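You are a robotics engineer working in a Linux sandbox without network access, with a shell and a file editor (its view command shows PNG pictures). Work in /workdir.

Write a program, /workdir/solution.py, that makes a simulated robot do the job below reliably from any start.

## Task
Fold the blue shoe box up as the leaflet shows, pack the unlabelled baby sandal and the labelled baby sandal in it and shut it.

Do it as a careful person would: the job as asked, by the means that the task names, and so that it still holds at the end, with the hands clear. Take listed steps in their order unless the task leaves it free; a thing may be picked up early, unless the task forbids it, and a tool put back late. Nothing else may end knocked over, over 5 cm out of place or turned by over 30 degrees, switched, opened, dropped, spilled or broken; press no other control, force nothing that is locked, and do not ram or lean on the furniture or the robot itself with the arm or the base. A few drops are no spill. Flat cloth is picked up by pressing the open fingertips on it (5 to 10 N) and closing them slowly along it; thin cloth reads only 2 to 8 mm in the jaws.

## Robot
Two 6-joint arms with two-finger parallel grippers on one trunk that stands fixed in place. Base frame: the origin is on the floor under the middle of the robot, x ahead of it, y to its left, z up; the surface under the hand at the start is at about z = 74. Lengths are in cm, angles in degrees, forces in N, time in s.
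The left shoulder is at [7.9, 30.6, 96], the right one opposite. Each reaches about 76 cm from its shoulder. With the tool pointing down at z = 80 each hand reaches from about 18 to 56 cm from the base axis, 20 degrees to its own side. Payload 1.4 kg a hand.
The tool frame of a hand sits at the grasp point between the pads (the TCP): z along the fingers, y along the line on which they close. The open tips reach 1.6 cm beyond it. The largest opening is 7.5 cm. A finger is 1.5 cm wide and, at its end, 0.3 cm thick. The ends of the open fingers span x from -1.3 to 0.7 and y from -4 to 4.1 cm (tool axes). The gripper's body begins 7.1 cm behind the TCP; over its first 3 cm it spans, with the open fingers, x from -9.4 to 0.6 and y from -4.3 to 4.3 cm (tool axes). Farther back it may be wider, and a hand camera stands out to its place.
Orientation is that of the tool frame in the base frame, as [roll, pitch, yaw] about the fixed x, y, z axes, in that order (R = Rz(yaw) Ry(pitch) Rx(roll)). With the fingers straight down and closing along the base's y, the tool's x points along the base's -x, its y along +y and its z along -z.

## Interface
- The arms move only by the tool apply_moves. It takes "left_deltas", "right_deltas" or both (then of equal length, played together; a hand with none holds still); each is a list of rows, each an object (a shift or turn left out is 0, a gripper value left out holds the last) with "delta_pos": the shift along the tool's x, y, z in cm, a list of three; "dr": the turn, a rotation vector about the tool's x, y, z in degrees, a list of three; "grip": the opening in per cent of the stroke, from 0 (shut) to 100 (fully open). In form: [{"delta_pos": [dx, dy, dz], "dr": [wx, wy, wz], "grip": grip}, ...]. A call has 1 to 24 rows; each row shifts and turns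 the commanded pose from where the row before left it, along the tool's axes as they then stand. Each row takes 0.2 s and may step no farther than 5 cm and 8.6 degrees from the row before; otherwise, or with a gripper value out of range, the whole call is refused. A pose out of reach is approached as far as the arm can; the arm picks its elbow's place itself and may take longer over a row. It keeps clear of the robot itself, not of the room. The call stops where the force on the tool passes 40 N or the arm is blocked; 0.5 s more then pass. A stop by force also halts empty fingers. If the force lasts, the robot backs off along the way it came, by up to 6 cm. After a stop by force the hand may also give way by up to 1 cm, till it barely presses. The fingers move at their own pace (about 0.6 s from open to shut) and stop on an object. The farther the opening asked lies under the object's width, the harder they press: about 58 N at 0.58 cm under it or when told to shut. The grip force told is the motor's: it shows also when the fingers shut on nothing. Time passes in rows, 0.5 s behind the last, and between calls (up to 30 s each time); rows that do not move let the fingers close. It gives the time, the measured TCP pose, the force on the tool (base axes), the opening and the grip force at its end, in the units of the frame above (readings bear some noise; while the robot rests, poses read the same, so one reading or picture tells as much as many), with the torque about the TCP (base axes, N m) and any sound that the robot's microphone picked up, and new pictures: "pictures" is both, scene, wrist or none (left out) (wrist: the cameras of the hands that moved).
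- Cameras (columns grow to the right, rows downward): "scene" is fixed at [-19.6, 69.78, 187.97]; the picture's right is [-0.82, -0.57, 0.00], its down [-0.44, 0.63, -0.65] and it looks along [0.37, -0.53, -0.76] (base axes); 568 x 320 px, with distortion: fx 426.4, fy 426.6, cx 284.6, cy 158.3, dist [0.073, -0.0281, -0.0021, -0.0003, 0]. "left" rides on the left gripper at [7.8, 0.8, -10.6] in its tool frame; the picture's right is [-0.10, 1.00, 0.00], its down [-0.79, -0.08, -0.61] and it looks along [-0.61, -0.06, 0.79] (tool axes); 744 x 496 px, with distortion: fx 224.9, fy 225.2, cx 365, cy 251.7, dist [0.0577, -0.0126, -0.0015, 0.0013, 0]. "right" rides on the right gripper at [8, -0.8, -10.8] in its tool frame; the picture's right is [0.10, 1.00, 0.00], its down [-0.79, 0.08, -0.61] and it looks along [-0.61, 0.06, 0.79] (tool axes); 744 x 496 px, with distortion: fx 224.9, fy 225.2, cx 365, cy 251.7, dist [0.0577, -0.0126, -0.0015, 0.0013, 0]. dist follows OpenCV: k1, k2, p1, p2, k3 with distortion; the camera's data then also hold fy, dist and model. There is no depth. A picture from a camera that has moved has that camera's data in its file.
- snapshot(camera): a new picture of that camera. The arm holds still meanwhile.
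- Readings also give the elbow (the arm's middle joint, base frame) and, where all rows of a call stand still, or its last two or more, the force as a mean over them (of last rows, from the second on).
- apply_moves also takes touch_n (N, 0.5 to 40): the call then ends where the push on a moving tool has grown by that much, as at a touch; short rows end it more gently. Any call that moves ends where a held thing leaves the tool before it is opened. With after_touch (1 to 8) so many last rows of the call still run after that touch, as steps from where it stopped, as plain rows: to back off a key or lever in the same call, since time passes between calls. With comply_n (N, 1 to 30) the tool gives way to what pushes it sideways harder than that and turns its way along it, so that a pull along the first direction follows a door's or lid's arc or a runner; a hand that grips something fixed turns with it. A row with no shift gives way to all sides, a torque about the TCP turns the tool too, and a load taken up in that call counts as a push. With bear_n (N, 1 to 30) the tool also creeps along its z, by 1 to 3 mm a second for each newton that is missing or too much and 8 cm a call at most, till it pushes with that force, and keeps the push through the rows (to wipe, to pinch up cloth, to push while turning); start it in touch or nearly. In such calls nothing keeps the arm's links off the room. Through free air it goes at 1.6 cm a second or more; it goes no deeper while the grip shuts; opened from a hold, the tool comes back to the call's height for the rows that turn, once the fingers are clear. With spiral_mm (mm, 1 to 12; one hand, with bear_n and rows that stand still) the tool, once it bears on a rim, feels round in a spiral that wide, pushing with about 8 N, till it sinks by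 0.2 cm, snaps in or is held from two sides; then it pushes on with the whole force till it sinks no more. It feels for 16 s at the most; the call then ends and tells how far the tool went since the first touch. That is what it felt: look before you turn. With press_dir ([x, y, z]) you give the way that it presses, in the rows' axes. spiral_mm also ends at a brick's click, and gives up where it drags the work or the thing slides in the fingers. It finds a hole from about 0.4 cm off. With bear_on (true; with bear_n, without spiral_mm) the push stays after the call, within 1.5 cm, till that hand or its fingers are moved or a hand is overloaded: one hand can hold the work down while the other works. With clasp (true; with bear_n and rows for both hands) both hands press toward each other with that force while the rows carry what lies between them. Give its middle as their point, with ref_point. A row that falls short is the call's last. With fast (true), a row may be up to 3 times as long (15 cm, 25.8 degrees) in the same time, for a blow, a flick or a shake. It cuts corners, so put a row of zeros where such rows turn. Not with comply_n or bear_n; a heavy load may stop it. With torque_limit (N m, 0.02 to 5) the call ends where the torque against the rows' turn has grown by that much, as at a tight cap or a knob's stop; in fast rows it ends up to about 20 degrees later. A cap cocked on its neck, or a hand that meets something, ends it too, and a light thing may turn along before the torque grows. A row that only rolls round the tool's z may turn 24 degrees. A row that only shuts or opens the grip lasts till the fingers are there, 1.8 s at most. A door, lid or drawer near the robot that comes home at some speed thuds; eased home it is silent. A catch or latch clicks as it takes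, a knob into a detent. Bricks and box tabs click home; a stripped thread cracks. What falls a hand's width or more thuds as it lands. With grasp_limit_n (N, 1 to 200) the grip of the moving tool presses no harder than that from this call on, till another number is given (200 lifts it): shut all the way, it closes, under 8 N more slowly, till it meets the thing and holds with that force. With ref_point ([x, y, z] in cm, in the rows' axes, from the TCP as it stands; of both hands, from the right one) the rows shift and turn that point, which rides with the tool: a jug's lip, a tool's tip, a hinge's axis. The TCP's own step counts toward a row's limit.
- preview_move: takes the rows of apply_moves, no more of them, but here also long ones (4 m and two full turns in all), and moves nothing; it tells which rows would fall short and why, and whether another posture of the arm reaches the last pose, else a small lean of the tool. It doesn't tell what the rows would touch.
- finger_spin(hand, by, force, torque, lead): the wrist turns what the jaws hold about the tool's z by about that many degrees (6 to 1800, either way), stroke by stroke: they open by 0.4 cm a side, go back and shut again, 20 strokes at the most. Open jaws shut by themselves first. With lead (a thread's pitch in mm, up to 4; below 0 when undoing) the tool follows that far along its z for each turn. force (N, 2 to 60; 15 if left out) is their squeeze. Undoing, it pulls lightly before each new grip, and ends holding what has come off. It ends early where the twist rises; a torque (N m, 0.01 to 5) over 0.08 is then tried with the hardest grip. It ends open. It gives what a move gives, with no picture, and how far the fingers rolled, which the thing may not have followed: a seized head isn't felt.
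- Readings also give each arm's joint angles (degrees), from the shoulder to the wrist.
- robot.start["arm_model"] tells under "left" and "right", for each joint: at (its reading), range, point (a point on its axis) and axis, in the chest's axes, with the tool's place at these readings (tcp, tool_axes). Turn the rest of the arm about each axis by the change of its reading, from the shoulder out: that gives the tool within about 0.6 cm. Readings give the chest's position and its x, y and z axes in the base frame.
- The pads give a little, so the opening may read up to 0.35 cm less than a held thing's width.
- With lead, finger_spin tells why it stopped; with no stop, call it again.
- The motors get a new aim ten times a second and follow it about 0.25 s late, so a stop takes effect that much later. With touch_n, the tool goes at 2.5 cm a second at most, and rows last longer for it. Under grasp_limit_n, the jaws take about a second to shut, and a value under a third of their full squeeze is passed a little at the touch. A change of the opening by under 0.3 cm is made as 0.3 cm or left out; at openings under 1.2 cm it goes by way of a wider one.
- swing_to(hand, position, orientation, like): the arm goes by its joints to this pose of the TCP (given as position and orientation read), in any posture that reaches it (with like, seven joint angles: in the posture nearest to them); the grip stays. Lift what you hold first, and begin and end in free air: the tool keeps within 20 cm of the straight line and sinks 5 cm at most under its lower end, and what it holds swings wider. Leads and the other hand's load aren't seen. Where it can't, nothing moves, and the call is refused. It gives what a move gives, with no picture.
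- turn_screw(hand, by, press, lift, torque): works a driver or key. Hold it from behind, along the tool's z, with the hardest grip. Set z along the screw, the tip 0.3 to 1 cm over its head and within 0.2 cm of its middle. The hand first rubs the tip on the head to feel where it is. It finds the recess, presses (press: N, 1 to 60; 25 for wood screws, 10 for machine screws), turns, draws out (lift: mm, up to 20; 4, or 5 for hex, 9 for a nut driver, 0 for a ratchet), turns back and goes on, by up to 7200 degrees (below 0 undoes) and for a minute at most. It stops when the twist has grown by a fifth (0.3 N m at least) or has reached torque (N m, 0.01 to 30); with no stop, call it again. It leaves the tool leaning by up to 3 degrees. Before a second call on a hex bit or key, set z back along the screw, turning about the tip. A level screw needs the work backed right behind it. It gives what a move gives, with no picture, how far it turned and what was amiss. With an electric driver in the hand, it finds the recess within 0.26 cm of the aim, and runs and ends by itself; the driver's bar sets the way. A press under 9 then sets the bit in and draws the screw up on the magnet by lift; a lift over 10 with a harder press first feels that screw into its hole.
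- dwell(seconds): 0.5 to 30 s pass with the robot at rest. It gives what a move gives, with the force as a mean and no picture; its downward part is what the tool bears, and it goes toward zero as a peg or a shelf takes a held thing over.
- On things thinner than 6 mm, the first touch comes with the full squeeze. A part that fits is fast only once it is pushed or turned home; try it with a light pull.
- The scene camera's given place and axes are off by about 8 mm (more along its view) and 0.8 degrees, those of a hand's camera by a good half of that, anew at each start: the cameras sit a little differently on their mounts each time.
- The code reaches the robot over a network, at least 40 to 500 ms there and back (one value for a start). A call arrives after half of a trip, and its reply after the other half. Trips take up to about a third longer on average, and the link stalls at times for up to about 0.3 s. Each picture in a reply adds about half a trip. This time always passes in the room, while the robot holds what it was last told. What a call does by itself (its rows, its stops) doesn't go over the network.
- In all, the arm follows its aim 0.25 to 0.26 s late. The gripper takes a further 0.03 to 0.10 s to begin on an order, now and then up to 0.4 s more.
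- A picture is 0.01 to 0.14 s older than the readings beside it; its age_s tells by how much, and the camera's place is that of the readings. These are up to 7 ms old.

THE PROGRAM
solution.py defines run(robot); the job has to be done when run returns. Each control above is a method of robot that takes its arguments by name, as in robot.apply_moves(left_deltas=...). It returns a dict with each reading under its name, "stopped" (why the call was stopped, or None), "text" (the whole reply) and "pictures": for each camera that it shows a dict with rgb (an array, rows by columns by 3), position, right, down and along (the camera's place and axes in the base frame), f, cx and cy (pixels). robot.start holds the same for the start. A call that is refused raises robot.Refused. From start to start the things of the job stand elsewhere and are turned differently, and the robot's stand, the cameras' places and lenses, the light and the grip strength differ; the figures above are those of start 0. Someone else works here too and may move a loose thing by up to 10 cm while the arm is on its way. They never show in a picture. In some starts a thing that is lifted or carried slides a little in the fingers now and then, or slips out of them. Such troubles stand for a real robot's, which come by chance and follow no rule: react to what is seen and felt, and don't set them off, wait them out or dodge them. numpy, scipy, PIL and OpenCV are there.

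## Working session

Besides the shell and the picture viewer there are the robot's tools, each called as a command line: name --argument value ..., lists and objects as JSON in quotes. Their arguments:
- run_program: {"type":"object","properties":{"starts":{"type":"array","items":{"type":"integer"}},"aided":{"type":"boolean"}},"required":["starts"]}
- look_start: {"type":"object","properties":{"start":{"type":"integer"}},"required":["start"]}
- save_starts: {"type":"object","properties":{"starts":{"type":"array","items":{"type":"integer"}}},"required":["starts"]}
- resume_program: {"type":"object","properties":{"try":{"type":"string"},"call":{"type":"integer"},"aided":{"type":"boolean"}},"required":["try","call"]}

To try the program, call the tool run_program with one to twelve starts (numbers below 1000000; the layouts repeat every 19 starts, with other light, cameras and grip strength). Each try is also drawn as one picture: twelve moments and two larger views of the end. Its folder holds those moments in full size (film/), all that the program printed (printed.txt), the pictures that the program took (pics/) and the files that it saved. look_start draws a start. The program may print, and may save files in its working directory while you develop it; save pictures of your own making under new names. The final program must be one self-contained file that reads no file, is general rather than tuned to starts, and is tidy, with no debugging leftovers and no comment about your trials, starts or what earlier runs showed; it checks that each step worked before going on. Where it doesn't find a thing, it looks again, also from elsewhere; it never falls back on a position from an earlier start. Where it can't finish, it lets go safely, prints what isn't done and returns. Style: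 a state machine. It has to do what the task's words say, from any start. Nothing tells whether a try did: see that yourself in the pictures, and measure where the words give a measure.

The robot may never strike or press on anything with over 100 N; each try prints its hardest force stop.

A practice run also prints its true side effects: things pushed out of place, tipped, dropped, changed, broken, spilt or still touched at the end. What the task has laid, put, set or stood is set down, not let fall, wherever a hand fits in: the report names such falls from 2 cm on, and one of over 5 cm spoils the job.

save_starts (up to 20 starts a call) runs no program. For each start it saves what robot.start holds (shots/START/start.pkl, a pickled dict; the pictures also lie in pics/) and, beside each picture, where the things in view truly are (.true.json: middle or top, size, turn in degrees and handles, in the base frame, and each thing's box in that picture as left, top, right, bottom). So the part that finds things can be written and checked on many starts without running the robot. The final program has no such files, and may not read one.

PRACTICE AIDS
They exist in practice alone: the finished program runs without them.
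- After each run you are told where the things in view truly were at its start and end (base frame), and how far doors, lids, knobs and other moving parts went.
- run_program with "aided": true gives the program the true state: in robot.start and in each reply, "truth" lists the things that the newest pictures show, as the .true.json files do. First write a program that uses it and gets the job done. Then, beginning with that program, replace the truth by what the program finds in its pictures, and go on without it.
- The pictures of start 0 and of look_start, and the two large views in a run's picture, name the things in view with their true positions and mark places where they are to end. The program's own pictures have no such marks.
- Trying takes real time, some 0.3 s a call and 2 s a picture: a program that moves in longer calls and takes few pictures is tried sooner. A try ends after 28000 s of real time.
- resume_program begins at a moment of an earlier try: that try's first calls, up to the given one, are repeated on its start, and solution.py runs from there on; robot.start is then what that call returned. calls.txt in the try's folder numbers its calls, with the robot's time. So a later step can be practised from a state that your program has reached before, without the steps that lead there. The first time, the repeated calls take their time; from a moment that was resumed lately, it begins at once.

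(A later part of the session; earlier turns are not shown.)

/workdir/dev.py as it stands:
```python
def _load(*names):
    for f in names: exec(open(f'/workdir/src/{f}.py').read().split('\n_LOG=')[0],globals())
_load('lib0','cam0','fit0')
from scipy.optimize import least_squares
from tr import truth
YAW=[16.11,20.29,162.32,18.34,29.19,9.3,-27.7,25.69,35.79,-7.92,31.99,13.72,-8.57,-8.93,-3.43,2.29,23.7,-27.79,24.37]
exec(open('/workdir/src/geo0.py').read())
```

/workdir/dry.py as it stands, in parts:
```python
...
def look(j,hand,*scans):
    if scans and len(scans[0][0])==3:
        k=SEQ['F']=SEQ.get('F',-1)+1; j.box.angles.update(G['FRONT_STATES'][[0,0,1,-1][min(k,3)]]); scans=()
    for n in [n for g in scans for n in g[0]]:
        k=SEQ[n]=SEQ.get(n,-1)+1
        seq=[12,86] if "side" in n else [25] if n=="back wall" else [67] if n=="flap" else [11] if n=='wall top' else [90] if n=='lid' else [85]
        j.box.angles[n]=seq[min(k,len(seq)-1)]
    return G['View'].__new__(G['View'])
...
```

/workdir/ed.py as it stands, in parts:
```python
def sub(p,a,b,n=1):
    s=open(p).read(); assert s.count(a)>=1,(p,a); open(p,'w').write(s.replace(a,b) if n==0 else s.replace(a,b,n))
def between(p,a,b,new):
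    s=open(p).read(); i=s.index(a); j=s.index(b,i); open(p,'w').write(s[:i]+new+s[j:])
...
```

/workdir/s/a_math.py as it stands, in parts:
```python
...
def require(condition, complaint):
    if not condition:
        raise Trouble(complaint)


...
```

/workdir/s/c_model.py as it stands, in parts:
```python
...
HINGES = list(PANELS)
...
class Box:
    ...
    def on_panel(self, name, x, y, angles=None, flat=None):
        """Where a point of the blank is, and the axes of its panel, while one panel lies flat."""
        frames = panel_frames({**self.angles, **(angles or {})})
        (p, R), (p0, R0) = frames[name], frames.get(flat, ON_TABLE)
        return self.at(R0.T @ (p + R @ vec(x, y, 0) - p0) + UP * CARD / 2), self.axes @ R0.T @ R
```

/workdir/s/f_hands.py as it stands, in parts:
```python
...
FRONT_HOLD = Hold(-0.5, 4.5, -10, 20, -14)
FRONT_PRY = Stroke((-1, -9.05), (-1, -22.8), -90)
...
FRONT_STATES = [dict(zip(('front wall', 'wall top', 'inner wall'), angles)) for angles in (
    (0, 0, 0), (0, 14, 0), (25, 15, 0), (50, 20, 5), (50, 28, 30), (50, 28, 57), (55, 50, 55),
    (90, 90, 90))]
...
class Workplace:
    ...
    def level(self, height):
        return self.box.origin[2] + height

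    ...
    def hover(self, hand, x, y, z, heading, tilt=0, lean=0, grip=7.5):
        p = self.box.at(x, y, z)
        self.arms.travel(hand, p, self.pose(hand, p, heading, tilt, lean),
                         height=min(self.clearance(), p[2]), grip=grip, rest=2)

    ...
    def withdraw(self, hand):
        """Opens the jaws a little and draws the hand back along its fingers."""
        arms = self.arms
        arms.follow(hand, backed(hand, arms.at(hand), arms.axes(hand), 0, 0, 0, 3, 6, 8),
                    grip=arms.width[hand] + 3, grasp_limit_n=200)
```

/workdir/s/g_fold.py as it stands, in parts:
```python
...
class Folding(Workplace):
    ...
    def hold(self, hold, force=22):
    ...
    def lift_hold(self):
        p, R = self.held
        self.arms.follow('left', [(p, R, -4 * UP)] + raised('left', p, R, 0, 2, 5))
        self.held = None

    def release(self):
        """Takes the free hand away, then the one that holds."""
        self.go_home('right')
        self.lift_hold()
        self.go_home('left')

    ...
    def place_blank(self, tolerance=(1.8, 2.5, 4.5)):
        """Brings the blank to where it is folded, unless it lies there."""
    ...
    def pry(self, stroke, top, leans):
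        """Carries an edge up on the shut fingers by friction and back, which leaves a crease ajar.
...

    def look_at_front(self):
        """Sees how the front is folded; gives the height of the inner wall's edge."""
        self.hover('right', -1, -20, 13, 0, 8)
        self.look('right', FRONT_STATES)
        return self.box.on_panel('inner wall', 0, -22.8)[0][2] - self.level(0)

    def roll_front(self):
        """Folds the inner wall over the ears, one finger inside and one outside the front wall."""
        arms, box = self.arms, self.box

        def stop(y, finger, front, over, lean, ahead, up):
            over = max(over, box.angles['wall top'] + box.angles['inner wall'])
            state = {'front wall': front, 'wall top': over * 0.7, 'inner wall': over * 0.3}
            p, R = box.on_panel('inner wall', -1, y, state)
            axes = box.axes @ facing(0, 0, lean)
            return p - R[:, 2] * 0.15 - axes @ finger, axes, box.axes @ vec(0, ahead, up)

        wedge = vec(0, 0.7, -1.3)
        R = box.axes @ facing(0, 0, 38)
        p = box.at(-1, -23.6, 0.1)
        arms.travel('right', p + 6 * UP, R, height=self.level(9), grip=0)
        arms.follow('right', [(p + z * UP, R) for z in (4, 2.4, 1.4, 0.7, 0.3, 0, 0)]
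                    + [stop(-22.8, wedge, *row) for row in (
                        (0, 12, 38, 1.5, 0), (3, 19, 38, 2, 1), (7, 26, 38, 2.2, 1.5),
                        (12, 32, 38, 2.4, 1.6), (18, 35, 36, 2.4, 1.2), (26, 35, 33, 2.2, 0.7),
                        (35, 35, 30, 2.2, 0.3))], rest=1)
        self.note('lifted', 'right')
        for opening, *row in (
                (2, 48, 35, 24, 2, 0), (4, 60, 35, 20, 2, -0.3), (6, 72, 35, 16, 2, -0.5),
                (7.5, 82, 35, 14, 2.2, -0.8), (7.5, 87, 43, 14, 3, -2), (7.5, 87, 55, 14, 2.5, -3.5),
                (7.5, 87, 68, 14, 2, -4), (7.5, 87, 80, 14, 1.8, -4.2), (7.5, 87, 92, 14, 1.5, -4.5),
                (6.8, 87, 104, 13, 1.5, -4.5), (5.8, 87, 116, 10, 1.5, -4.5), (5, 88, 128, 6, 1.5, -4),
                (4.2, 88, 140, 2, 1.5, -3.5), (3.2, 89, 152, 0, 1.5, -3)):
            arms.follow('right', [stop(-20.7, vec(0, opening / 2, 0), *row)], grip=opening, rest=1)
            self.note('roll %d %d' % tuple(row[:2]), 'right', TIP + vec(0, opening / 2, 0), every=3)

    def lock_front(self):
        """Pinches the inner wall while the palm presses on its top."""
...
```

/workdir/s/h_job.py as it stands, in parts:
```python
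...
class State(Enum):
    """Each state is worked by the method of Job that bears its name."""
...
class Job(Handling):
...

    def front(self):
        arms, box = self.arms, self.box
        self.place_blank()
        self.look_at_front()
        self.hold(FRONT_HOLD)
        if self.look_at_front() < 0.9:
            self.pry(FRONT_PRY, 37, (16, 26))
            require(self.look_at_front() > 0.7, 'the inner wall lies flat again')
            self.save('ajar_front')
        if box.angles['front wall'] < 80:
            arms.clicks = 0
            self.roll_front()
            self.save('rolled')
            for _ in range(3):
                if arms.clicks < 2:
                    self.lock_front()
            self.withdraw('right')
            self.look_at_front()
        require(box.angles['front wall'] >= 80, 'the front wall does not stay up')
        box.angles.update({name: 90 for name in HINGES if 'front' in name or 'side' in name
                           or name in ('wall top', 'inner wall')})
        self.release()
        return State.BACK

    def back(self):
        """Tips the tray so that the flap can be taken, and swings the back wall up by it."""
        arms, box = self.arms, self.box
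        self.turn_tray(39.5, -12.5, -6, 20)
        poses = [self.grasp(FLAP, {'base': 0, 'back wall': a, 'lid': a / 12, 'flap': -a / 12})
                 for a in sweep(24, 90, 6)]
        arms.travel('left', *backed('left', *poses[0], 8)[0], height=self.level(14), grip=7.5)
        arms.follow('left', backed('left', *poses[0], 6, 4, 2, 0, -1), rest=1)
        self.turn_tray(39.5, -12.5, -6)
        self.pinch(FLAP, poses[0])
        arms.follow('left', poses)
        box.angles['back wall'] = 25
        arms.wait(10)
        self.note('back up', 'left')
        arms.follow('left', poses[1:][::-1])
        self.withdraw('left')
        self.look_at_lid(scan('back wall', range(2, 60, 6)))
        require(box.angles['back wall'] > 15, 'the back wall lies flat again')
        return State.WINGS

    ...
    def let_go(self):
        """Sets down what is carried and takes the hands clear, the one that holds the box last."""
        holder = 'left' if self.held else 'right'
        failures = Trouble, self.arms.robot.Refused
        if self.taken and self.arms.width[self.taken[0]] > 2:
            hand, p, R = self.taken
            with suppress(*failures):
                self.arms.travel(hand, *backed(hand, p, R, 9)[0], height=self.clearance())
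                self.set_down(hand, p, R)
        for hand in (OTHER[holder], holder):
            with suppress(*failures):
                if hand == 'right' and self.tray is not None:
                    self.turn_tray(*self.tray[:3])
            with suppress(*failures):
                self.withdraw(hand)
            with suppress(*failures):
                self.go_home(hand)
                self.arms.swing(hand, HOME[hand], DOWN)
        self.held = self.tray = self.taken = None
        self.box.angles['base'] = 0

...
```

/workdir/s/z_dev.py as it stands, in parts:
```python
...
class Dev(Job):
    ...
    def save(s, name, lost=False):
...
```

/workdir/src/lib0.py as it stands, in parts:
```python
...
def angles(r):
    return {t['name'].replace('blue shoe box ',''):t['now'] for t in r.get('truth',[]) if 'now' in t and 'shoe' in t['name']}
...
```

```bash
cd /workdir && cat s/a_math.py s/b_arms.py s/e_sandal.py; cat mk.py lg.sh sv.py ed.py
```

```text
"""Folds the blue shoe box up, packs the two baby sandals in it and shuts it.

Lengths are in cm, angles in degrees, forces in N. The box frame lies in the middle of
the base, with y toward the lid and x toward the side that is farther from the robot.
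"""
from collections import Counter
from contextlib import suppress
from enum import Enum
from typing import NamedTuple

import cv2
import numpy as np
from scipy.optimize import least_squares
from scipy.spatial.transform import Rotation


class Trouble(Exception):
    """A step did not work."""


def require(condition, complaint):
    if not condition:
        raise Trouble(complaint)


# ---------------------------------------------------------------- vectors and turns

def vec(*parts):
    return np.array(parts, float)


def unit(v):
    return np.asarray(v, float) / np.linalg.norm(v)


def cos_sin(angle):
    return np.cos(np.radians(angle)), np.sin(np.radians(angle))


def rot_x(angle):
    c, s = cos_sin(angle)
    return np.array([[1, 0, 0], [0, c, -s], [0, s, c]])


def rot_y(angle):
    c, s = cos_sin(angle)
    return np.array([[c, 0, s], [0, 1, 0], [-s, 0, c]])


def rot_z(angle):
    c, s = cos_sin(angle)
    return np.array([[c, -s, 0], [s, c, 0], [0, 0, 1]])


def from_rotvec(turn):
    return cv2.Rodrigues(np.radians(turn))[0]


def to_rotvec(R):
    return np.degrees(Rotation.from_matrix(R).as_rotvec())


def bearing(v):
    return np.degrees(np.arctan2(v[1], v[0]))


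def wrap(angle, period=360):
    return (angle + period / 2) % period - period / 2


def sweep(first, last, step):
    """Evenly spaced values from first to last, at most one step apart."""
    return np.linspace(first, last, int(abs(last - first) / step) + 2)


UP = vec(0, 0, 1)
DOWN = np.diag([-1.0, 1.0, -1.0])


def facing(heading, tilt=0, lean=0):
    """Tool pointing down with its body toward the heading and its camera opposite.

    A tilt takes the fingertips toward the heading, a lean to the left of it.
    """
    return rot_z(heading) @ rot_y(-tilt) @ rot_x(lean) @ DOWN


# ---------------------------------------------------------------- arm kinematics

SIDE = {'left': 1, 'right': -1}
OTHER = {'left': 'right', 'right': 'left'}
UPPER_ARM, FOREARM, WRIST_LINK = 26.4, vec(24.5, 0, 6), 7.4
FOREARM_RISE = np.degrees(np.arctan2(FOREARM[2], FOREARM[0]))
WRIST_TO_TCP = vec(4.4, 0, 16.63)
JOINT_MIN = vec(-148, -88, FOREARM_RISE + 12, -88, -88, -118)
JOINT_MAX = vec(148, 118, 175, 88, 88, 118)
JOINT_STIFFNESS = vec(80, 80, 80, 10, 10, 10)  # N m per radian
TIP = vec(0, 0, 1.6)


def shoulder(hand):
    return vec(6, 30 * SIDE[hand], 96)


def forward(hand, q):
    """TCP position and tool axes at the joint angles q."""
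    R = rot_z(q[0])
    p = shoulder(hand) + 2 * R[:, 0]
    R = R @ rot_y(q[1])
    p = p + UPPER_ARM * R[:, 2]
    R = R @ rot_y(q[2] - 90)
    p = p + R @ FOREARM
    R = R @ rot_y(q[3] - 90)
    p = p - WRIST_LINK * R[:, 2]
    R = R @ rot_x(q[4]) @ rot_z(q[5]) @ DOWN
    return p + R @ WRIST_TO_TCP, R


def inverse(hand, p, R):
    """Joint angles for a TCP pose; a pose out of reach gives a straight elbow."""
    wrist = p - R @ WRIST_TO_TCP - shoulder(hand)
    swing = bearing(wrist)
    M = rot_z(-swing) @ R @ DOWN
    pitch = bearing((M[2, 2], M[0, 2]))
    c, s = cos_sin(pitch)
    out, up = np.hypot(*wrist[:2]) - 2 + WRIST_LINK * s, wrist[2] + WRIST_LINK * c
    fore = np.linalg.norm(FOREARM)
    cosine = (out ** 2 + up ** 2 - UPPER_ARM ** 2 - fore ** 2) / (2 * UPPER_ARM * fore)
    bend = np.degrees(np.arccos(np.clip(cosine, -1, 1)))
    c, s = cos_sin(bend)
    lift = bearing((up, out)) - bearing((UPPER_ARM + fore * c, fore * s))
    elbow = bend + FOREARM_RISE
    return vec(swing, lift, elbow, pitch + 180 - lift - elbow,
               np.degrees(np.arcsin(np.clip(-M[1, 2], -1, 1))), bearing((M[1, 1], M[1, 0])))


def joint_margin(q):
    return min((q - JOINT_MIN).min(), (JOINT_MAX - q).min())


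def joint_give(hand, q, point, force):
    """How far the soft joints yield when this tool point exerts the force."""
    def place(angles):
        p, R = forward(hand, angles)
        return (p + R @ point) / 100
    jacobian = np.array([place(q + 1e-3 * e) - place(q) for e in np.eye(6)]) / np.radians(1e-3)
    return np.degrees(jacobian @ force / JOINT_STIFFNESS)


def tilted(hand, p, R, most):
    """Tool axes at p that tilt the fingers farther and farther away from the shoulder."""
    axis = unit(np.cross(p - shoulder(hand), UP))
    return (from_rotvec(axis * tilt) @ R for tilt in range(0, most + 1, 2))


def within_reach(hand, p, R, margin=8):
    """The tool axes, tilted as far as the arm needs to get the fingertips to p."""
    for axes in tilted(hand, p, R, 48):
        q = inverse(hand, p - axes @ TIP, axes)
        if q[2] > JOINT_MIN[2] + margin and q[3] < JOINT_MAX[3] - margin:
            break
    return axes


def outward(hand, p):
    """The heading that needs no roll of the wrist at p."""
    return bearing(p - shoulder(hand))


# ---------------------------------------------------------------- moving the arms

FLIP = np.diag([1.0, -1.0, 1.0])


def read_pose(reply, hand):
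    turn = Rotation.from_euler('xyz', reply[hand + '_orientation'], degrees=True)
    return vec(*reply[hand + '_position']), turn.as_matrix()


def euler(R):
    return Rotation.from_matrix(R).as_euler('xyz', degrees=True).tolist()


def blend(a, b, part):
    """The pose that lies this part of the way from a to b."""
    return a[0] + (b[0] - a[0]) * part, a[1] @ from_rotvec(to_rotvec(a[1].T @ b[1]) * part)


def rows_between(a, b, step=4.8, turn=8.4):
    return int(max(np.linalg.norm(b[0] - a[0]) / step,
                   np.linalg.norm(to_rotvec(a[1].T @ b[1])) / turn)) + 1


class Arms:
    """Moves the hands in true poses, which differ from the readings by joint offsets.

    With `mirrored` set, left and right change places in all that goes in or out.
    """

    def __init__(self, robot):
        self.robot, self.mirrored, self.clicks = robot, False, 0
        self.offset = {hand: np.zeros(6) for hand in SIDE}
        self.take(robot.start)
        self.sent = dict(self.read)

    def mirror(self):
        self.mirrored = True
        self.take(self.reply)
        self.sent = {hand: self.reflect(self.sent[OTHER[hand]]) for hand in SIDE}

    def real(self, hand):
        return OTHER[hand] if self.mirrored else hand

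    def reflect(self, pose):
        return (FLIP @ pose[0], FLIP @ pose[1] @ FLIP) if self.mirrored else pose

    def take(self, reply):
        self.reply = reply
        self.clicks += reply.get('heard', '').count('click')
        self.read = {h: self.reflect(read_pose(reply, self.real(h))) for h in SIDE}
        self.width = {h: reply[self.real(h) + '_width'] for h in SIDE}

    def joints(self, hand):
        return inverse(hand, *self.read[hand])

    def true_pose(self, hand, pose):
        return forward(hand, inverse(hand, *pose) + self.offset[hand])

    def at(self, hand, point=TIP):
        p, R = self.true_pose(hand, self.read[hand])
        return p + R @ point

    def axes(self, hand):
        return self.true_pose(hand, self.read[hand])[1]

    def order(self, hand, point, p, R, force=None):
        """The pose to ask for so that the tool point rests at p and exerts the force.

        At the end of its reach the tool is tilted by a few degrees.
        """
        for axes in tilted(hand, p, R, 14):
            q = inverse(hand, p - axes @ point, axes)
            if force is not None:
                q = q + joint_give(hand, q, point, force)
            if joint_margin(q - self.offset[hand]) >= 0.5:
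                return forward(hand, q - self.offset[hand])
        raise Trouble('the %s hand cannot reach its goal' % self.real(hand))

    def swing(self, hand, p, R):
        pose = self.order(hand, TIP, p, R)
        p, R = self.reflect(pose)
        self.take(self.robot.swing_to(hand=self.real(hand), position=p.tolist(),
                                      orientation=euler(R)))
        self.sent[hand] = pose

    def rows(self, chain, grip):
        """The rows that lead through a chain of poses; grip is an opening in cm."""
        chain = [self.reflect(pose) for pose in chain]
        jaws = {} if grip is None else {'grip': min(grip / 7.5, 1) * 100}
        return [{'delta_pos': (a[1].T @ (b[0] - a[0])).tolist(),
                 'dr': to_rotvec(a[1].T @ b[1]).tolist(), **jaws} for a, b in zip(chain, chain[1:])]

    def play(self, paths, grip=None, rest=0, **options):
        """Sends the hands through equally long lists of poses, and rests for some rows."""
        chains = {hand: [self.sent[hand]] for hand in paths}
        for goals in zip(*paths.values()):
            legs = {hand: (chains[hand][-1], goal) for hand, goal in zip(paths, goals)}
            count = max(rows_between(*leg) for leg in legs.values())
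            for hand, leg in legs.items():
                chains[hand] += [blend(*leg, (i + 1) / count) for i in range(count)]
        for first in range(0, len(chains[hand]) + rest - 1, 24):
            parts = {hand: (chain + chain[-1:] * rest)[first:first + 25]
                     for hand, chain in chains.items()}
            rows = {self.real(hand) + '_deltas': self.rows(parts[hand], grip) for hand in paths}
            self.take(self.robot.apply_moves(**rows, **options))
            self.sent.update({hand: part[-1] for hand, part in parts.items()})
            if self.reply['stopped']:
                self.recover(paths)
                first += np.argmin([np.linalg.norm(p - self.sent[hand][0]) for p, _ in parts[hand]])
                self.play({hand: chain[first:] or chain[-1:] for hand, chain in chains.items()},
                          grip, rest, **options)
                return
            if any('reach' in key for key in self.reply):
                self.sent.update({hand: self.read[hand] for hand in paths})
                raise Trouble('a move fell short')

    def recover(self, moved):
        """A stop relaxes both arms; the one that held still takes up its push again.

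        Only a stop because something left the jaws is passed over: the steps check their grip.
        """
        why, before, self.sent = self.reply['stopped'], self.sent, dict(self.read)
        require('held thing' in why, 'a move ended early: ' + why)
        for hand in set(SIDE) - set(moved):
            self.play({hand: [blend(self.read[hand], before[hand], part) for part in (0.4, 0.7, 1)]})

    def follow(self, hand, stops, point=TIP, **options):
        """Takes a tool point through stops of (place, axes) or (place, axes, force)."""
        self.play({hand: [self.order(hand, point, *stop) for stop in stops]}, **options)

    def line(self, hand, p, R, point=TIP, force=None, step=3.0, **options):
        start, goal = self.sent[hand], self.order(hand, point, p, R, force)
        count = rows_between(start, goal, step, 7)
        self.play({hand: [blend(start, goal, (i + 1) / count) for i in range(count)]}, **options)

    def travel(self, hand, p, R, point=TIP, height=0, **options):
        """Goes to p by the joints, with the fingertips at least this high on the way."""
        start, goal = self.sent[hand], self.order(hand, point, p, R)
        marks = [inverse(hand, *start)]
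        for pose in (start, goal):
            tip = pose[0] + pose[1] @ TIP
            if tip[2] < height:
                tip[2] = height
                lifted = within_reach(hand, tip, pose[1], margin=2)
                marks.append(inverse(hand, tip - lifted @ TIP, lifted))
        marks.append(inverse(hand, *goal))
        path = []
        for a, b in zip(marks, marks[1:]):
            count = max(rows_between(forward(hand, a), forward(hand, b), 4.3, 7.5),
                        int(abs(b - a).max() / 8) + 1)
            path += [forward(hand, a + (b - a) * (i + 1) / count) for i in range(count)]
        self.play({hand: path}, **options)

    def jaws(self, hand, opening, **options):
        self.play({hand: [self.sent[hand]]}, grip=opening, rest=2, **options)

    def wait(self, seconds):
        self.take(self.robot.dwell(seconds=seconds))

    def picture(self, name):
        """A new picture of a hand's camera or of the scene, with its camera."""
        real = self.real(name) if name in SIDE else name
        shot = self.robot.snapshot(camera=real)['pictures'][real]
        return self.seen(shot)

    def seen(self, shot):
        camera = Camera.of(shot)
        if self.mirrored:
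            return np.ascontiguousarray(shot['rgb'][:, ::-1]), camera.mirrored()
        return shot['rgb'], camera


# ---------------------------------------------------------------- seeing the sandals

def stadium(half_length, radius, height):
    c, s = cos_sin(np.arange(7.5, 360, 15))
    return np.column_stack([np.sign(c) * (half_length - radius) + radius * c, radius * s,
                            np.full(len(c), height)])


SANDAL = np.vstack([stadium(6.7, 2.8, 0.3), stadium(6.7, 2.8, 1.6), stadium(5.6, 2, 4.3)])


class Sandal(NamedTuple):
    """The spot under a sandal's middle, the heading of its length, and how much of it shows."""
    p: np.ndarray
    heading: float
    area: float

    def spine(self):
        return self.p + np.outer(np.linspace(-4, 4, 5), rot_z(self.heading)[:, 0])


def on_level(camera, pixels, z):
    rays = camera.rays(pixels)
    return camera.p + rays * ((z - camera.p[2]) / np.minimum(rays[:, 2:], -0.05))


def see_sandals(view, table):
    """The sandals in a view, each fitted to the outline of a green patch."""
    camera, found = view.camera, []
    mask = cv2.morphologyEx(view.green.astype(np.uint8), cv2.MORPH_OPEN, np.ones((2, 2)))
    count, labels = cv2.connectedComponents(cv2.dilate(mask, np.ones((7, 7))))
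    ways = np.column_stack(cos_sin(np.arange(0, 360, 15)))
    for label in range(1, count):
        patch = (labels == label) & (mask > 0)
        if patch.sum() < 40:
            continue
        pixels = cv2.convexHull(np.argwhere(patch)[:, ::-1])[:, 0]
        if view.lime[patch].sum() < 0.2 * cv2.contourArea(pixels):
            continue
        rim = np.float32(on_level(camera, pixels, table + 2.5)[:, :2])
        (x, y), (a, b), heading = cv2.minAreaRect(rim)
        area = cv2.contourArea(rim)
        if not (25 < area < 260 and 12 < x < 78 and abs(y) < 75):
            continue
        extents = (pixels @ ways.T).max(0)

        def misses(place):
            shape = vec(*place[:2], table) + SANDAL @ rot_z(place[2]).T
            return (camera.project(shape) @ ways.T).max(0) - extents

        place = least_squares(misses, (x, y, heading + 90 * (b > a)), loss='soft_l1', f_scale=3).x
        found.append(Sandal(vec(*place[:2], table), place[2], area))
    return found
import sys,base64,pickle,glob,re,zlib
# mk.py 'python body of main(j)' [run checkpoint]   (GO = j.work(State[j.state]))
body=sys.argv[1].replace('GO','j.work(State[j.state])'); state='None'
if body.endswith('.py'): body=open(body).read()
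else: body='def main(j):\n'+''.join('    '+l+'\n' for l in body.split('\n'))
if len(sys.argv)>2:
    run,name=sys.argv[2:4]; f=sorted(glob.glob(f'runs/{run}*/{name}*.ck'))[0]; run=f.rsplit('/',1)[0]; b=open(f,'rb').read(); state=repr(base64.b64encode(zlib.compress(b)).decode()); t=pickle.loads(b)['time']
    print(f,[l.strip() for l in open(f'{run}/calls.txt') if abs(float(l.split()[1])-t)<0.06])
open('solution.py','w').write(''.join(open(f).read() for f in sorted(glob.glob('s/[a-z]_*.py')))+f'STATE={state}\n'+body)
#!/bin/bash
# lg.sh RUN regex width lines
for d in /workdir/runs/$1*/; do echo "== $(basename $d) $(date +%T)"; grep -E "${2:-.}" $d/log.txt | sed -E 's/ (IW|WT|FW|NS|FS|NFE|FFE|NBE|FBE)=(8[6-9]|9[0-2])\b//g; s/-0\.0\b/0/g; s/\( /(/g' | cut -c1-${3:-200} | head -${4:-70}; done
import sys
exec(open('/workdir/vz.py').read())
# sv.py run k1,k2 : draws the fit of dumped views, begun from the true angles (t) or the believed ones
T=[]
for k in sys.argv[2].split(','):
    d=get(sys.argv[1],int(k.rstrip('t'))); v=View(d['rgb'],d['camera']); A={**d['B'].angles,**(d['angles'] if k.endswith('t') else {})}
    f=look(v,d['B'],A,{}); print(k,d['where'],f.count,f.wrong,fang(f.angles),'| true',fang(d['angles'])); T.append(drawfit(v,f.camera,f.angles))
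montage(T,min(len(T),2))
def sub(p,a,b,n=1):
    s=open(p).read(); assert s.count(a)>=1,(p,a); open(p,'w').write(s.replace(a,b) if n==0 else s.replace(a,b,n))
def between(p,a,b,new):
    s=open(p).read(); i=s.index(a); j=s.index(b,i); open(p,'w').write(s[:i]+new+s[j:])
A,B,C,D,E,F,G,H,Z=['s/%s.py'%n for n in 'a_math b_arms c_model d_fit e_sandal f_hands g_fold h_job z_dev'.split()]
```

```bash
cd /workdir && ./lg.sh 070 . 170 90; cat vz.py | head -40; python3 sv.py 070 5t,10t
```

```text
== 070_start15 08:13:21
CHECKPOINT front11 526.3 
look 1 r 528.0 282/3 e0.7  FW=3 WT=-5 | dA WT=-5 NBE=5 box (38.4 -12.4 -2.0) err (0.1 0.7 1.0)
look 2 l 533.2 222/34 e0.6   | dA WT=-5 NBE=5 box (38.5 -12.7 -1.7) err (0.2 0.4 1.3)
## held 537.4 l (-1.0 4.9 -0.1) lag (-6.3 7.9 -7.5) w 0.0 (38.3 -13.1 -3.0 0.0) FFE=81 NS=84 FS=85
look 3 r 538.8 204/7 e0.8  FW=3 WT=-4 | dA WT=-4 NBE=5 box (38.4 -12.5 -2.2) err (0.1 0.6 0.8)
## pushed 0.18 548.3 r (-1.2 -22.7 0) lag (-0.8 2.9 -0.5) w 0.0 (38.3 -13.1 -3.0 0.0) FFE=81 NS=84 FS=85
## pried 550.5 r (-1.2 -22.3 2.4) lag (-0.2 2.6 0.2) w 0.0 (38.3 -13.1 -3.0 0.0) IW=8 WT=8 FW=3 FFE=81 NS=84 FS=85
## pried 553.1 r (-1.3 -18.8 7.4) lag (0.0 1.2 0.1) w 0.0 (38.3 -13.1 -3.0 0.0) IW=15 WT=39 FW=11 FFE=81 NS=84 FS=85
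look 4 r 571.1 185/20 e0.7  FW=3 WT=12 | dA WT=-4 NBE=5 box (38.4 -12.4 -2.1) err (0.1 0.7 0.9)
CHECKPOINT ajar_front12 571.1 
## lifted 577.9 r (-1.3 -16.6 9.0) lag (0.1 0.4 0.4) w 0.0 (38.3 -13.1 -3.0 0.0) IW=8 WT=35 FW=31 FFE=81 NS=84 FS=85
## roll 48 35 579.1 r (-1.2 -14.0 10.1) lag (0.1 0.4 0.1) w 1.98 (38.3 -13.1 -3.0 0.0) IW=11 WT=42 FW=42 FFE=81 NS=84 FS=85
## roll 82 35 582.8 r (-1.2 -7.2 11.2) lag (0.2 0.2 0.2) w 7.48 (38.3 -13.1 -3.0 0.0) IW=7 WT=35 FW=82 NS=84 FS=82
## roll 87 68 586.4 r (-1.1 -4.4 9.2) lag (0 -0.2 -0.6) w 7.48 (38.3 -13.1 -3.0 0.0) IW=12 NFE=96 WT=52 FFE=97 NS=84 FS=83
## roll 87 104 589.9 r (-1.1 -4.0 6.3) lag (-0.1 -0.3 -0.8) w 6.78 (38.3 -13.1 -3.0 0.0) IW=50 NFE=97 WT=49 FFE=96 NS=84 FS=84
## roll 88 140 593.4 r (-1.1 -5.2 3.8) lag (0.1 0.1 -0.7) w 4.02 (38.3 -13.1 -3.0 0.0) IW=93 WT=43 NS=85 FS=85
CHECKPOINT rolled13 594.6 
!! STOP 596.5 stopped in row 2 (right hand): the held thing left the tool; the commanded pose is now the measured one [] lock_front:1305<front:1671
!! KEY 596.5 stopped in row 2 (right hand) the held thing left the tool; the commanded pose is now the measured one lock_front:1305
## lock 600.4 r (-2.7 -7.9 3.4) lag (-2.6 -0.1 0.1) w 2.84 (38.3 -13.1 -3.0 0.0) IW=110 WT=42
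!! STOP 602.7 stopped in row 4 (right hand): the held thing left the tool; the commanded pose is now the measured one [] lock_front:1305<front:1671
!! KEY 602.7 stopped in row 4 (right hand) the held thing left the tool; the commanded pose is now the measured one lock_front:1305
## lock 606.4 r (-3.4 -8.6 1.7) lag (0.7 0.6 -3.4) w 1.46 (38.3 -13.2 -3.0 0.0) IW=112 WT=61
## lock 608.6 r (-3.4 -8.9 1.6) lag (0.6 0.9 -3.3) w 0.74 (38.3 -13.1 -3.0 0.0) IW=116 WT=64
## lock 610.2 r (-3.3 -8.9 1.5) lag (2.5 1.0 -5.3) w 0.72 (38.3 -13.1 -3.0 0.0) IW=116 WT=64
## lock 611.9 r (-3.1 -9.0 1.4) lag (2.3 1.0 -5.2) w 1.98 (38.3 -13.1 -3.0 0.0) IW=104 WT=71
## lock 613.7 r (-4.5 -7.9 2.5) lag (-0.9 -0.1 0.5) w 3.0 (38.3 -13.1 -3.0 0.0) IW=98 WT=58
## lock 616.3 r (-4.1 -7.9 3.4) lag (-1.2 -0.1 0.1) w 3.0 (38.3 -13.1 -3.0 0.0) IW=100 WT=51
## lock 619.1 r (-4.1 -8.8 2.0) lag (1.4 0.8 -3.7) w 1.44 (38.3 -13.1 -3.0 0.0) IW=106 WT=70
## lock 621.3 r (-4.1 -8.9 1.9) lag (1.4 0.9 -3.6) w 0.72 (38.4 -13.1 -3.0 0.0) IW=109 WT=71
## lock 622.9 r (-4.0 -8.9 1.9) lag (3.2 1.0 -5.7) w 0.72 (38.4 -13.1 -3.0 0.0) IW=109 WT=71
!! KEY 624.6 heard click, click lock_front:1305
## lock 624.6 r (-3.6 -9.0 1.5) lag (2.8 1.1 -5.3) w 2.0 (38.4 -13.1 -3.0 0.0) IW=96 WT=84
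## lock 626.4 r (-5.6 -8.2 3.0) lag (0.2 0.2 0.0) w 3.0 (38.4 -13.1 -3.0 0.0) IW=93
look 5 r 630.4 238/12 e0.5  FW=66 IW=54 | dA IW=-39 NFE=-5 WT=-85 FW=-24 FFE=-10 NBE=5 box (38.4 -12.5 -2.1) err (0 0.6 0.9)
## TROUBLE FRONT: the front wall does not stay up 630.4 (38.4 -13.1 -3.0 0.0) IW=93
   at require:23 < front:1674 < work:1800
CHECKPOINT front14 643.5 lost
look 6 r 646.6 306/42 e0.8  1.07(38.0 -8.0 0.0) 1.03(38.0 -8.0 -6.0) | dA IW=-39 NFE=-7 WT=-72 FFE=-11 FS=4 NBE=11 box (37.9 -11.7 0.6) err (0.8 0.6 1.6)
look 7 r 652.5 221/63 e0.6  FW=59 WT=9 IW=101 | dA IW=7 NFE=-5 WT=-77 FW=-31 FFE=-10 NBE=19 box (37.6 -10.6 0.1) err (0.5 1.7 1.1)
look 8 l 657.5 266/34 e0.7   | dA IW=7 NFE=-5 WT=-77 FW=-31 FFE=-10 NBE=19 box (37.3 -12.0 0.4) err (0.2 0.3 1.4)
## held 661.8 l (-1.1 4.7 -0.1) lag (-5.8 8.4 -7.1) w 0.0 (37.1 -12.3 -1.0 0.0) IW=93 NBE=73
look 9 r 663.1 229/16 e0.5  FW=65 IW=56 | dA IW=-38 NFE=-5 WT=-85 FW=-24 FFE=-10 NBE=19 box (37.1 -12.0 -0.2) err (0.0 0.3 0.8)
## lifted 670.1 r (-1.3 -13.7 9.8) lag (0.1 0.1 0.1) w 0.0 (37.1 -12.3 -1.0 0.0) IW=93 NBE=73
## roll 60 35 672.5 r (-1.2 -9.6 10.5) lag (0.1 0 0.2) w 4.0 (37.1 -12.3 -1.0 0.0) IW=93 NBE=73
## roll 87 43 676.0 r (-1.1 -4.6 10.2) lag (0.1 0.1 -0.1) w 7.5 (37.1 -12.3 -1.0 0.0) IW=93 NBE=73
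## roll 87 80 679.5 r (-1.0 -4.3 7.8) lag (-0.1 0.0 -0.2) w 7.5 (37.1 -12.3 -1.0 0.0) IW=93 NBE=73
## roll 87 116 683.0 r (-1.2 -4.4 4.8) lag (0.0 0.0 -0.2) w 5.8 (37.1 -12.3 -1.0 0.0) IW=93 NBE=73
## roll 89 152 686.6 r (-1.1 -5.8 2.5) lag (0.2 0.1 -0.1) w 3.2 (37.1 -12.3 -1.0 0.0) IW=94 NBE=73
CHECKPOINT rolled15 686.6 
## lock 688.9 r (-5.4 -8.0 3.6) lag (0.0 -0.1 -0.1) w 2.9 (37.1 -12.3 -1.0 0.0) IW=94 NBE=73
## lock 691.6 r (-5.0 -8.4 2.3) lag (2.4 0.4 -3.9) w 1.48 (37.1 -12.3 -1.0 0.0) IW=94 NBE=73
## lock 693.8 r (-5.0 -8.7 2.3) lag (2.3 0.7 -3.8) w 0.74 (37.1 -12.3 -1.0 0.0) IW=93 NBE=73
## lock 695.4 r (-4.9 -8.7 2.2) lag (4.2 0.8 -5.8) w 0.74 (37.1 -12.3 -1.0 0.0) IW=93 NBE=73
## lock 697.2 r (-4.7 -8.9 2.0) lag (4.0 1.0 -5.7) w 2.0 (37.1 -12.3 -1.0 0.0) NBE=73
## lock 699.0 r (-5.9 -8.4 3.0) lag (0.5 0.4 0.0) w 3.0 (37.1 -12.3 -1.0 0.0) NBE=73
## lock 701.6 r (-5.4 -8.0 3.5) lag (0 0 0) w 3.0 (37.1 -12.3 -1.0 0.0) NBE=73
## lock 704.4 r (-5.0 -8.4 2.2) lag (2.3 0.4 -3.8) w 1.52 (37.1 -12.3 -1.0 0.0) NBE=73
## lock 706.3 r (-5.0 -8.7 2.2) lag (2.3 0.7 -3.8) w 0.76 (37.1 -12.3 -1.0 0.0) NBE=73
## lock 707.9 r (-4.9 -8.8 2.1) lag (4.2 0.8 -5.8) w 0.74 (37.1 -12.3 -1.0 0.0) NBE=73
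## lock 709.7 r (-4.7 -9.1 2.0) lag (4.1 1.2 -5.6) w 2.02 (37.1 -12.3 -1.0 0.0) NBE=73
## lock 711.5 r (-5.5 -8.4 3.0) lag (0.2 0.3 0.0) w 3.02 (37.1 -12.3 -1.0 0.0) NBE=73
## lock 714.0 r (-5.3 -8.1 3.5) lag (-0.1 0.0 0.0) w 3.02 (37.1 -12.3 -1.0 0.0) NBE=73
## lock 716.8 r (-4.9 -8.3 2.2) lag (2.2 0.4 -3.8) w 1.52 (37.2 -12.3 -1.0 0.0) NBE=73
## lock 718.6 r (-4.9 -8.7 2.2) lag (2.2 0.7 -3.8) w 0.74 (37.2 -12.3 -1.0 0.0) NBE=73
## lock 720.1 r (-4.8 -8.8 2.1) lag (4.1 0.8 -5.8) w 0.74 (37.2 -12.3 -1.0 0.0) NBE=73
## lock 721.9 r (-4.7 -9.1 2.0) lag (4.0 1.2 -5.6) w 2.0 (37.2 -12.3 -1.0 0.0) NBE=73
## lock 723.7 r (-5.5 -8.3 2.9) lag (0.1 0.3 0.1) w 3.0 (37.2 -12.3 -1.0 0.0) NBE=73
look 10 r 728.0 228/13 e0.5  FW=66 IW=52 | dA IW=-36 NFE=-5 WT=-89 FW=-24 FFE=-10 NBE=19 box (37.1 -11.9 0.2) err (-0.1 0.4 1.2)
## TROUBLE FRONT: the front wall does not stay up 728.0 (37.2 -12.3 -1.0 0.0) NBE=73
   at require:23 < front:1674 < work:1800
HALT 728.0 NBE=73
import pickle,glob,cv2,numpy as np,sys,os
exec(''.join(open(f).read() for f in sorted(glob.glob('/workdir/s/[a-e]_*.py'))))
np.set_printoptions(precision=1,suppress=True,linewidth=170)
def short(k): return ''.join(w[0] for w in k.split()).upper() if k not in ('far wing', 'flap') else {'far wing': 'FWi', 'flap': 'FL'}[k]
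def fang(A): return ' '.join('%s=%.0f' % (short(k), v) for k, v in A.items() if abs(v) > 1.9)
def load(f):
    d=pickle.load(open(f,'rb')); d['camera']=Camera(**d['cam']); d['f']=f
    if d['box']:
        b=Box(0,0,0,74); b.__dict__.update(d['box']); b.angles={**dict.fromkeys(HINGES,0.),**b.angles}; d['B']=b
    return d
def draw(rgb,cam,angles,col=(255,255,0)):
    im=np.ascontiguousarray(rgb).copy()
    for n,(p,R) in panel_frames(angles).items():
        X=PANELS[n].rim@R.T+p; X=X[(X-cam.p)@cam.R[:,2]>2]
        for u in cam.project(X): cv2.circle(im,(int(round(u[0])),int(round(u[1]))),0,col,-1)
    return im
def montage(T,n=3,name='v/a.png'):
    T=list(T)
    while len(T)%n: T.append(T[0]*0)
    cv2.imwrite('/workdir/'+name,np.vstack([np.hstack(T[i:i+n]) for i in range(0,len(T),n)])[...,::-1])
def look(v,box,angles,slack,reaches=(20,14,8,5,3,3)):
    before=v.camera.within(box.origin,box.axes); swing = np.r_[np.radians(np.cross(UP, before.p)), UP] * 4
    spread = np.diag(vec(1.5, 1.5, 0.3, 0.5, 0.5, 0.1) ** 2) + np.outer(swing, swing)
    return Fit(v,before,angles,spread,{**{n:3 for n in HINGES if angles[n]},**slack},reaches)
def get(r,k): return load(glob.glob(f'/workdir/runs/{r}*/view{k:03d}.pkl')[0])
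def drawfit(v,cam,angles):
    im=np.ascontiguousarray(v.rgb).copy(); P,X,o,_=visible_edges(cam,panel_frames(angles)); u,n=image_normals(cam,P,X); off,fd=find_edges(v,u,n,o,3)
    for a,b,c in zip(u,o,fd): cv2.circle(im,(int(round(a[0])),int(round(a[1]))),1,((0,255,0) if b else (0,255,255)) if c else ((255,0,0) if b else (255,0,255)),-1)
    return im
5t look:972<look_at_front:1262<front:1673 220 29 FW=92 WT=86 IW=93 BW=-3 L=-6 NS=86 NFE=83 NBE=92 FS=92 FFE=86 FBE=88 | true IW=93 NFE=90 WT=86 FW=90 FFE=90 NS=89 FS=89 FBE=88 NBE=87
10t look:972<look_at_front:1262<front:1673 213 28 FW=96 WT=91 IW=88 BW=-3 L=-5 NS=86 NFE=83 NBE=73 FS=97 FFE=88 FBE=88 | true IW=88 NFE=90 WT=91 FW=90 FFE=90 NS=89 FS=89 FBE=88 NBE=73
```

View /workdir/v/a.png

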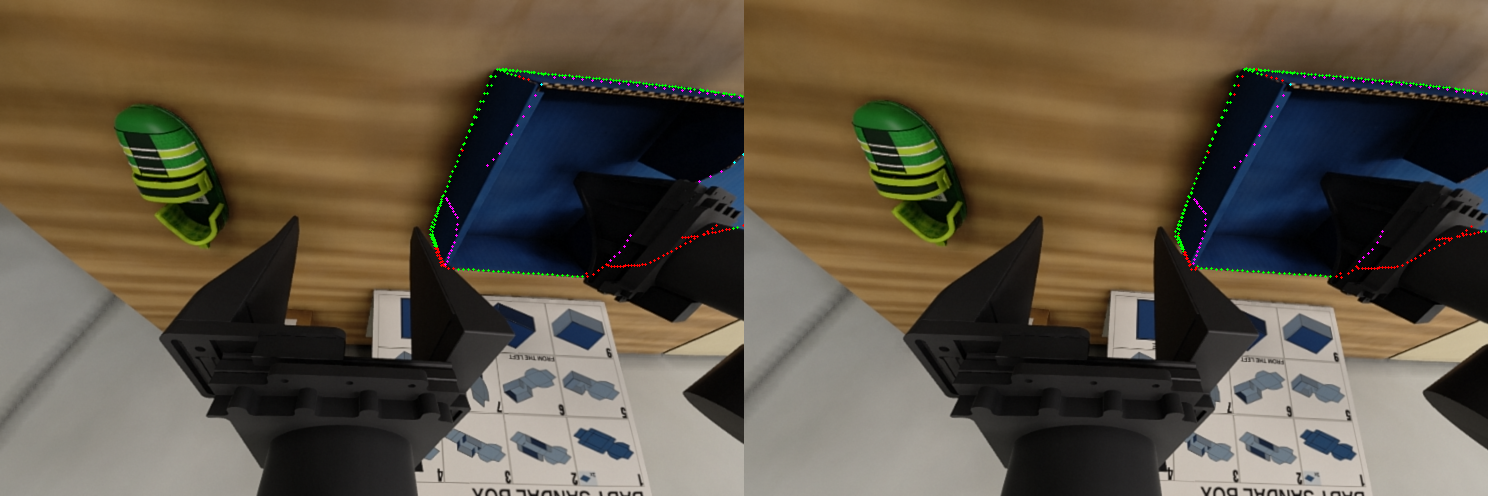

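```bash
cd /workdir && python3 - <<'E'
from ed import *
between(G,"    def look_at_front(self):","    def roll_front(self):",'''    def look_at_front(self, y=-11):
        """Sees how the front is folded; gives the height of the inner wall's edge."""
        self.hover('right', -1, y, 13, 0, 8)
        self.look('right', FRONT_STATES)
        return self.box.on_panel('inner wall', 0, -22.8)[0][2] - self.level(0)

''')
between(H,"    def front(self):","    def back(self):",'''    def front(self):
        arms, box = self.arms, self.box
        self.place_blank()
        self.look_at_front()
        self.hold(FRONT_HOLD)
        if box.angles['front wall'] < 20 and self.look_at_front(-20) < 0.9:
            self.pry(FRONT_PRY, 37, (16, 26))
            require(self.look_at_front(-20) > 0.7, 'the inner wall lies flat again')
            self.save('ajar_front')
        if box.angles['front wall'] < 80:
            arms.clicks = 0
            self.roll_front()
            self.save('rolled')
            for _ in range(4):
                if arms.clicks < 2:
                    self.lock_front()
            self.withdraw('right')
            self.look_at_front()
            require(arms.clicks >= 2 or box.angles['front wall'] >= 80, 'the tabs do not go home')
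        box.angles.update({name: 90 for name in HINGES if 'front' in name or 'side' in name
                           or name in ('wall top', 'inner wall')})
        self.release()
        return State.BACK

''')
sub(H,"""            with suppress(*failures):
                self.withdraw(hand)
""","""            with suppress(*failures):
                if hand == 'left' and self.held:
                    self.lift_hold()
                else:
                    self.withdraw(hand)
""")
E
python3 dry.py 15 | grep -v card | tail -20; python3 mk.py 'j.limit=2; GO' 068 front10
```

```text
   set down unlabelled baby sandal [41.  -5.6 76.1]
   set down labelled baby sandal [ 37.5 -11.6  76.1]
The sandals are packed and the box is shut.
dry ok 145 calls 348 s
runs/068_start15/front10.ck ['193 526.3 s apply_moves']
```

resume_program --try "068_start15" --call 193 --aided true

```text
start 15: the program ran to its end; ended at 997 s after 206 calls; force stops 0; side effects: none; picture: runs/071_start15/film.png
truly, at the start (base frame, cm): blue shoe box middle [36.0, -11.9, 74.1], turned 2.0 degrees; unlabelled baby sandal middle [31.0, 37.4, 76.6], turned -78.0 degrees; blue shoe box inside top [36.0, -11.7, 74.2], turned 2.0 degrees; labelled baby sandal middle [30.4, -47.1, 76.6], turned 114.0 degrees; folded child t-shirt middle [35.1, 60.8, 79.1], turned -90.0 degrees; blue shoe box lid flap middle [34.5, 23.9, 74.1], turned to 0.0 degrees (shut 90.0, open 0.0); folded child t-shirt middle [35.3, 61.5, 77.1], turned -89.0 degrees; folded child t-shirt middle [34.1, 60.9, 75.0], turned -91.0 degrees; tape dispenser middle [-7.0, -73.0, 99.6], turned -160.0 degrees; blue shoe box lid middle [35.0, 12.5, 74.1], turned to -0.0 degrees (shut 90.0, open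 0.0); blue shoe box left lid wing middle [24.1, 12.4, 74.1], turned to -0.0 degrees (shut 90.0, open 0.0); blue shoe box inner wall middle [36.8, -31.4, 74.1], turned to -0.0 degrees (shut 90.0, open 0.0); blue shoe box left front ear middle [24.5, -24.1, 74.1], turned to -0.0 degrees (shut 90.0, open 0.0); blue shoe box wall top middle [36.6, -27.9, 74.1], turned to -0.0 degrees (shut 90.0, open 0.0); blue shoe box right lid wing middle [45.8, 13.3, 74.1], turned to 0.0 degrees (shut 90.0, open 0.0); blue shoe box front wall middle [36.5, -24.3, 74.1], turned to -0.0 degrees (shut 90.0, open 0.0)
truly, at the end (base frame, cm): blue shoe box middle [39.3, -9.8, 74.1], turned -31.0 degrees; unlabelled baby sandal middle [41.6, -6.6, 76.9], turned -123.0 degrees; blue shoe box inside top [39.3, -9.7, 74.2], turned -31.0 degrees; labelled baby sandal middle [37.8, -13.0, 76.9], turned 58.0 degrees; folded child t-shirt middle [35.1, 60.8, 79.1], turned -90.0 degrees; blue shoe box wall top middle [34.7, -17.4, 80.8], turned to 83.4 degrees (shut 90.0, open 0.0); blue shoe box front wall middle [34.6, -17.6, 77.5], turned to 89.6 degrees (shut 90.0, open 0.0); blue shoe box inner wall middle [34.9, -17.1, 77.6], turned to 96.0 degrees (shut 90.0, open 0.0); blue shoe box lid flap middle [35.1, -16.8, 77.7], turned to 88.0 degrees (shut 90.0, open 0.0); blue shoe box right lid wing middle [46.5, -13.9, 78.1], turned to 88.5 degrees (shut 90.0, open 0.0); blue shoe box right side middle [46.7, -14.3, 77.5], turned to 89.3 degrees (shut 90.0, open 0.0); blue shoe box lid middle [39.6, -9.3, 80.7], turned to 92.0 degrees (shut 90.0, open 0.0); blue shoe box left lid wing middle [32.2, -5.4, 78.1], turned to 88.5 degrees (shut 90.0, open 0.0); blue shoe box left side middle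 [31.8, -5.4, 77.5], turned to 89.3 degrees (shut 90.0, open 0.0); blue shoe box left back ear middle [38.9, 0.6, 77.5], turned to 90.1 degrees (shut 90.0, open 0.0); blue shoe box right back ear middle [48.7, -5.2, 77.5], turned to 90.1 degrees (shut 90.0, open 0.0)
truly, parts that move: blue shoe box lid flap turns from 90 (shut) to 0 (open) degrees: 0 at the start, -9.2 to 120.5 on the way, 88 at the end; blue shoe box lid turns from 90 (shut) to 0 (open) degrees: -0 at the start, -1.9 to 92 on the way, 92 at the end; blue shoe box left lid wing turns from 90 (shut) to 0 (open) degrees: -0 at the start, -0 to 145.5 on the way, 88.5 at the end; blue shoe box inner wall turns from 90 (shut) to 0 (open) degrees: -0 at the start, -3.8 to 122.8 on the way, 96 at the end; blue shoe box left front ear turns from 90 (shut) to 0 (open) degrees: -0 at the start, -0 to 96.7 on the way, 89.6 at the end; blue shoe box wall top turns from 90 (shut) to 0 (open) degrees: -0 at the start, -0 to 87.4 on the way, 83.4 at the end; blue shoe box right lid wing turns from 90 (shut) to 0 (open) degrees: 0 at the start, 0 to 145.6 on the way, 88.5 at the end; blue shoe box front wall turns from 90 (shut) to 0 (open) degrees: -0 at the start, -0 to 90.9 on the way, 89.6 at the end
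folding the flap of the lid: the flap does not stay folded
The sandals are packed and the box is shut.
```

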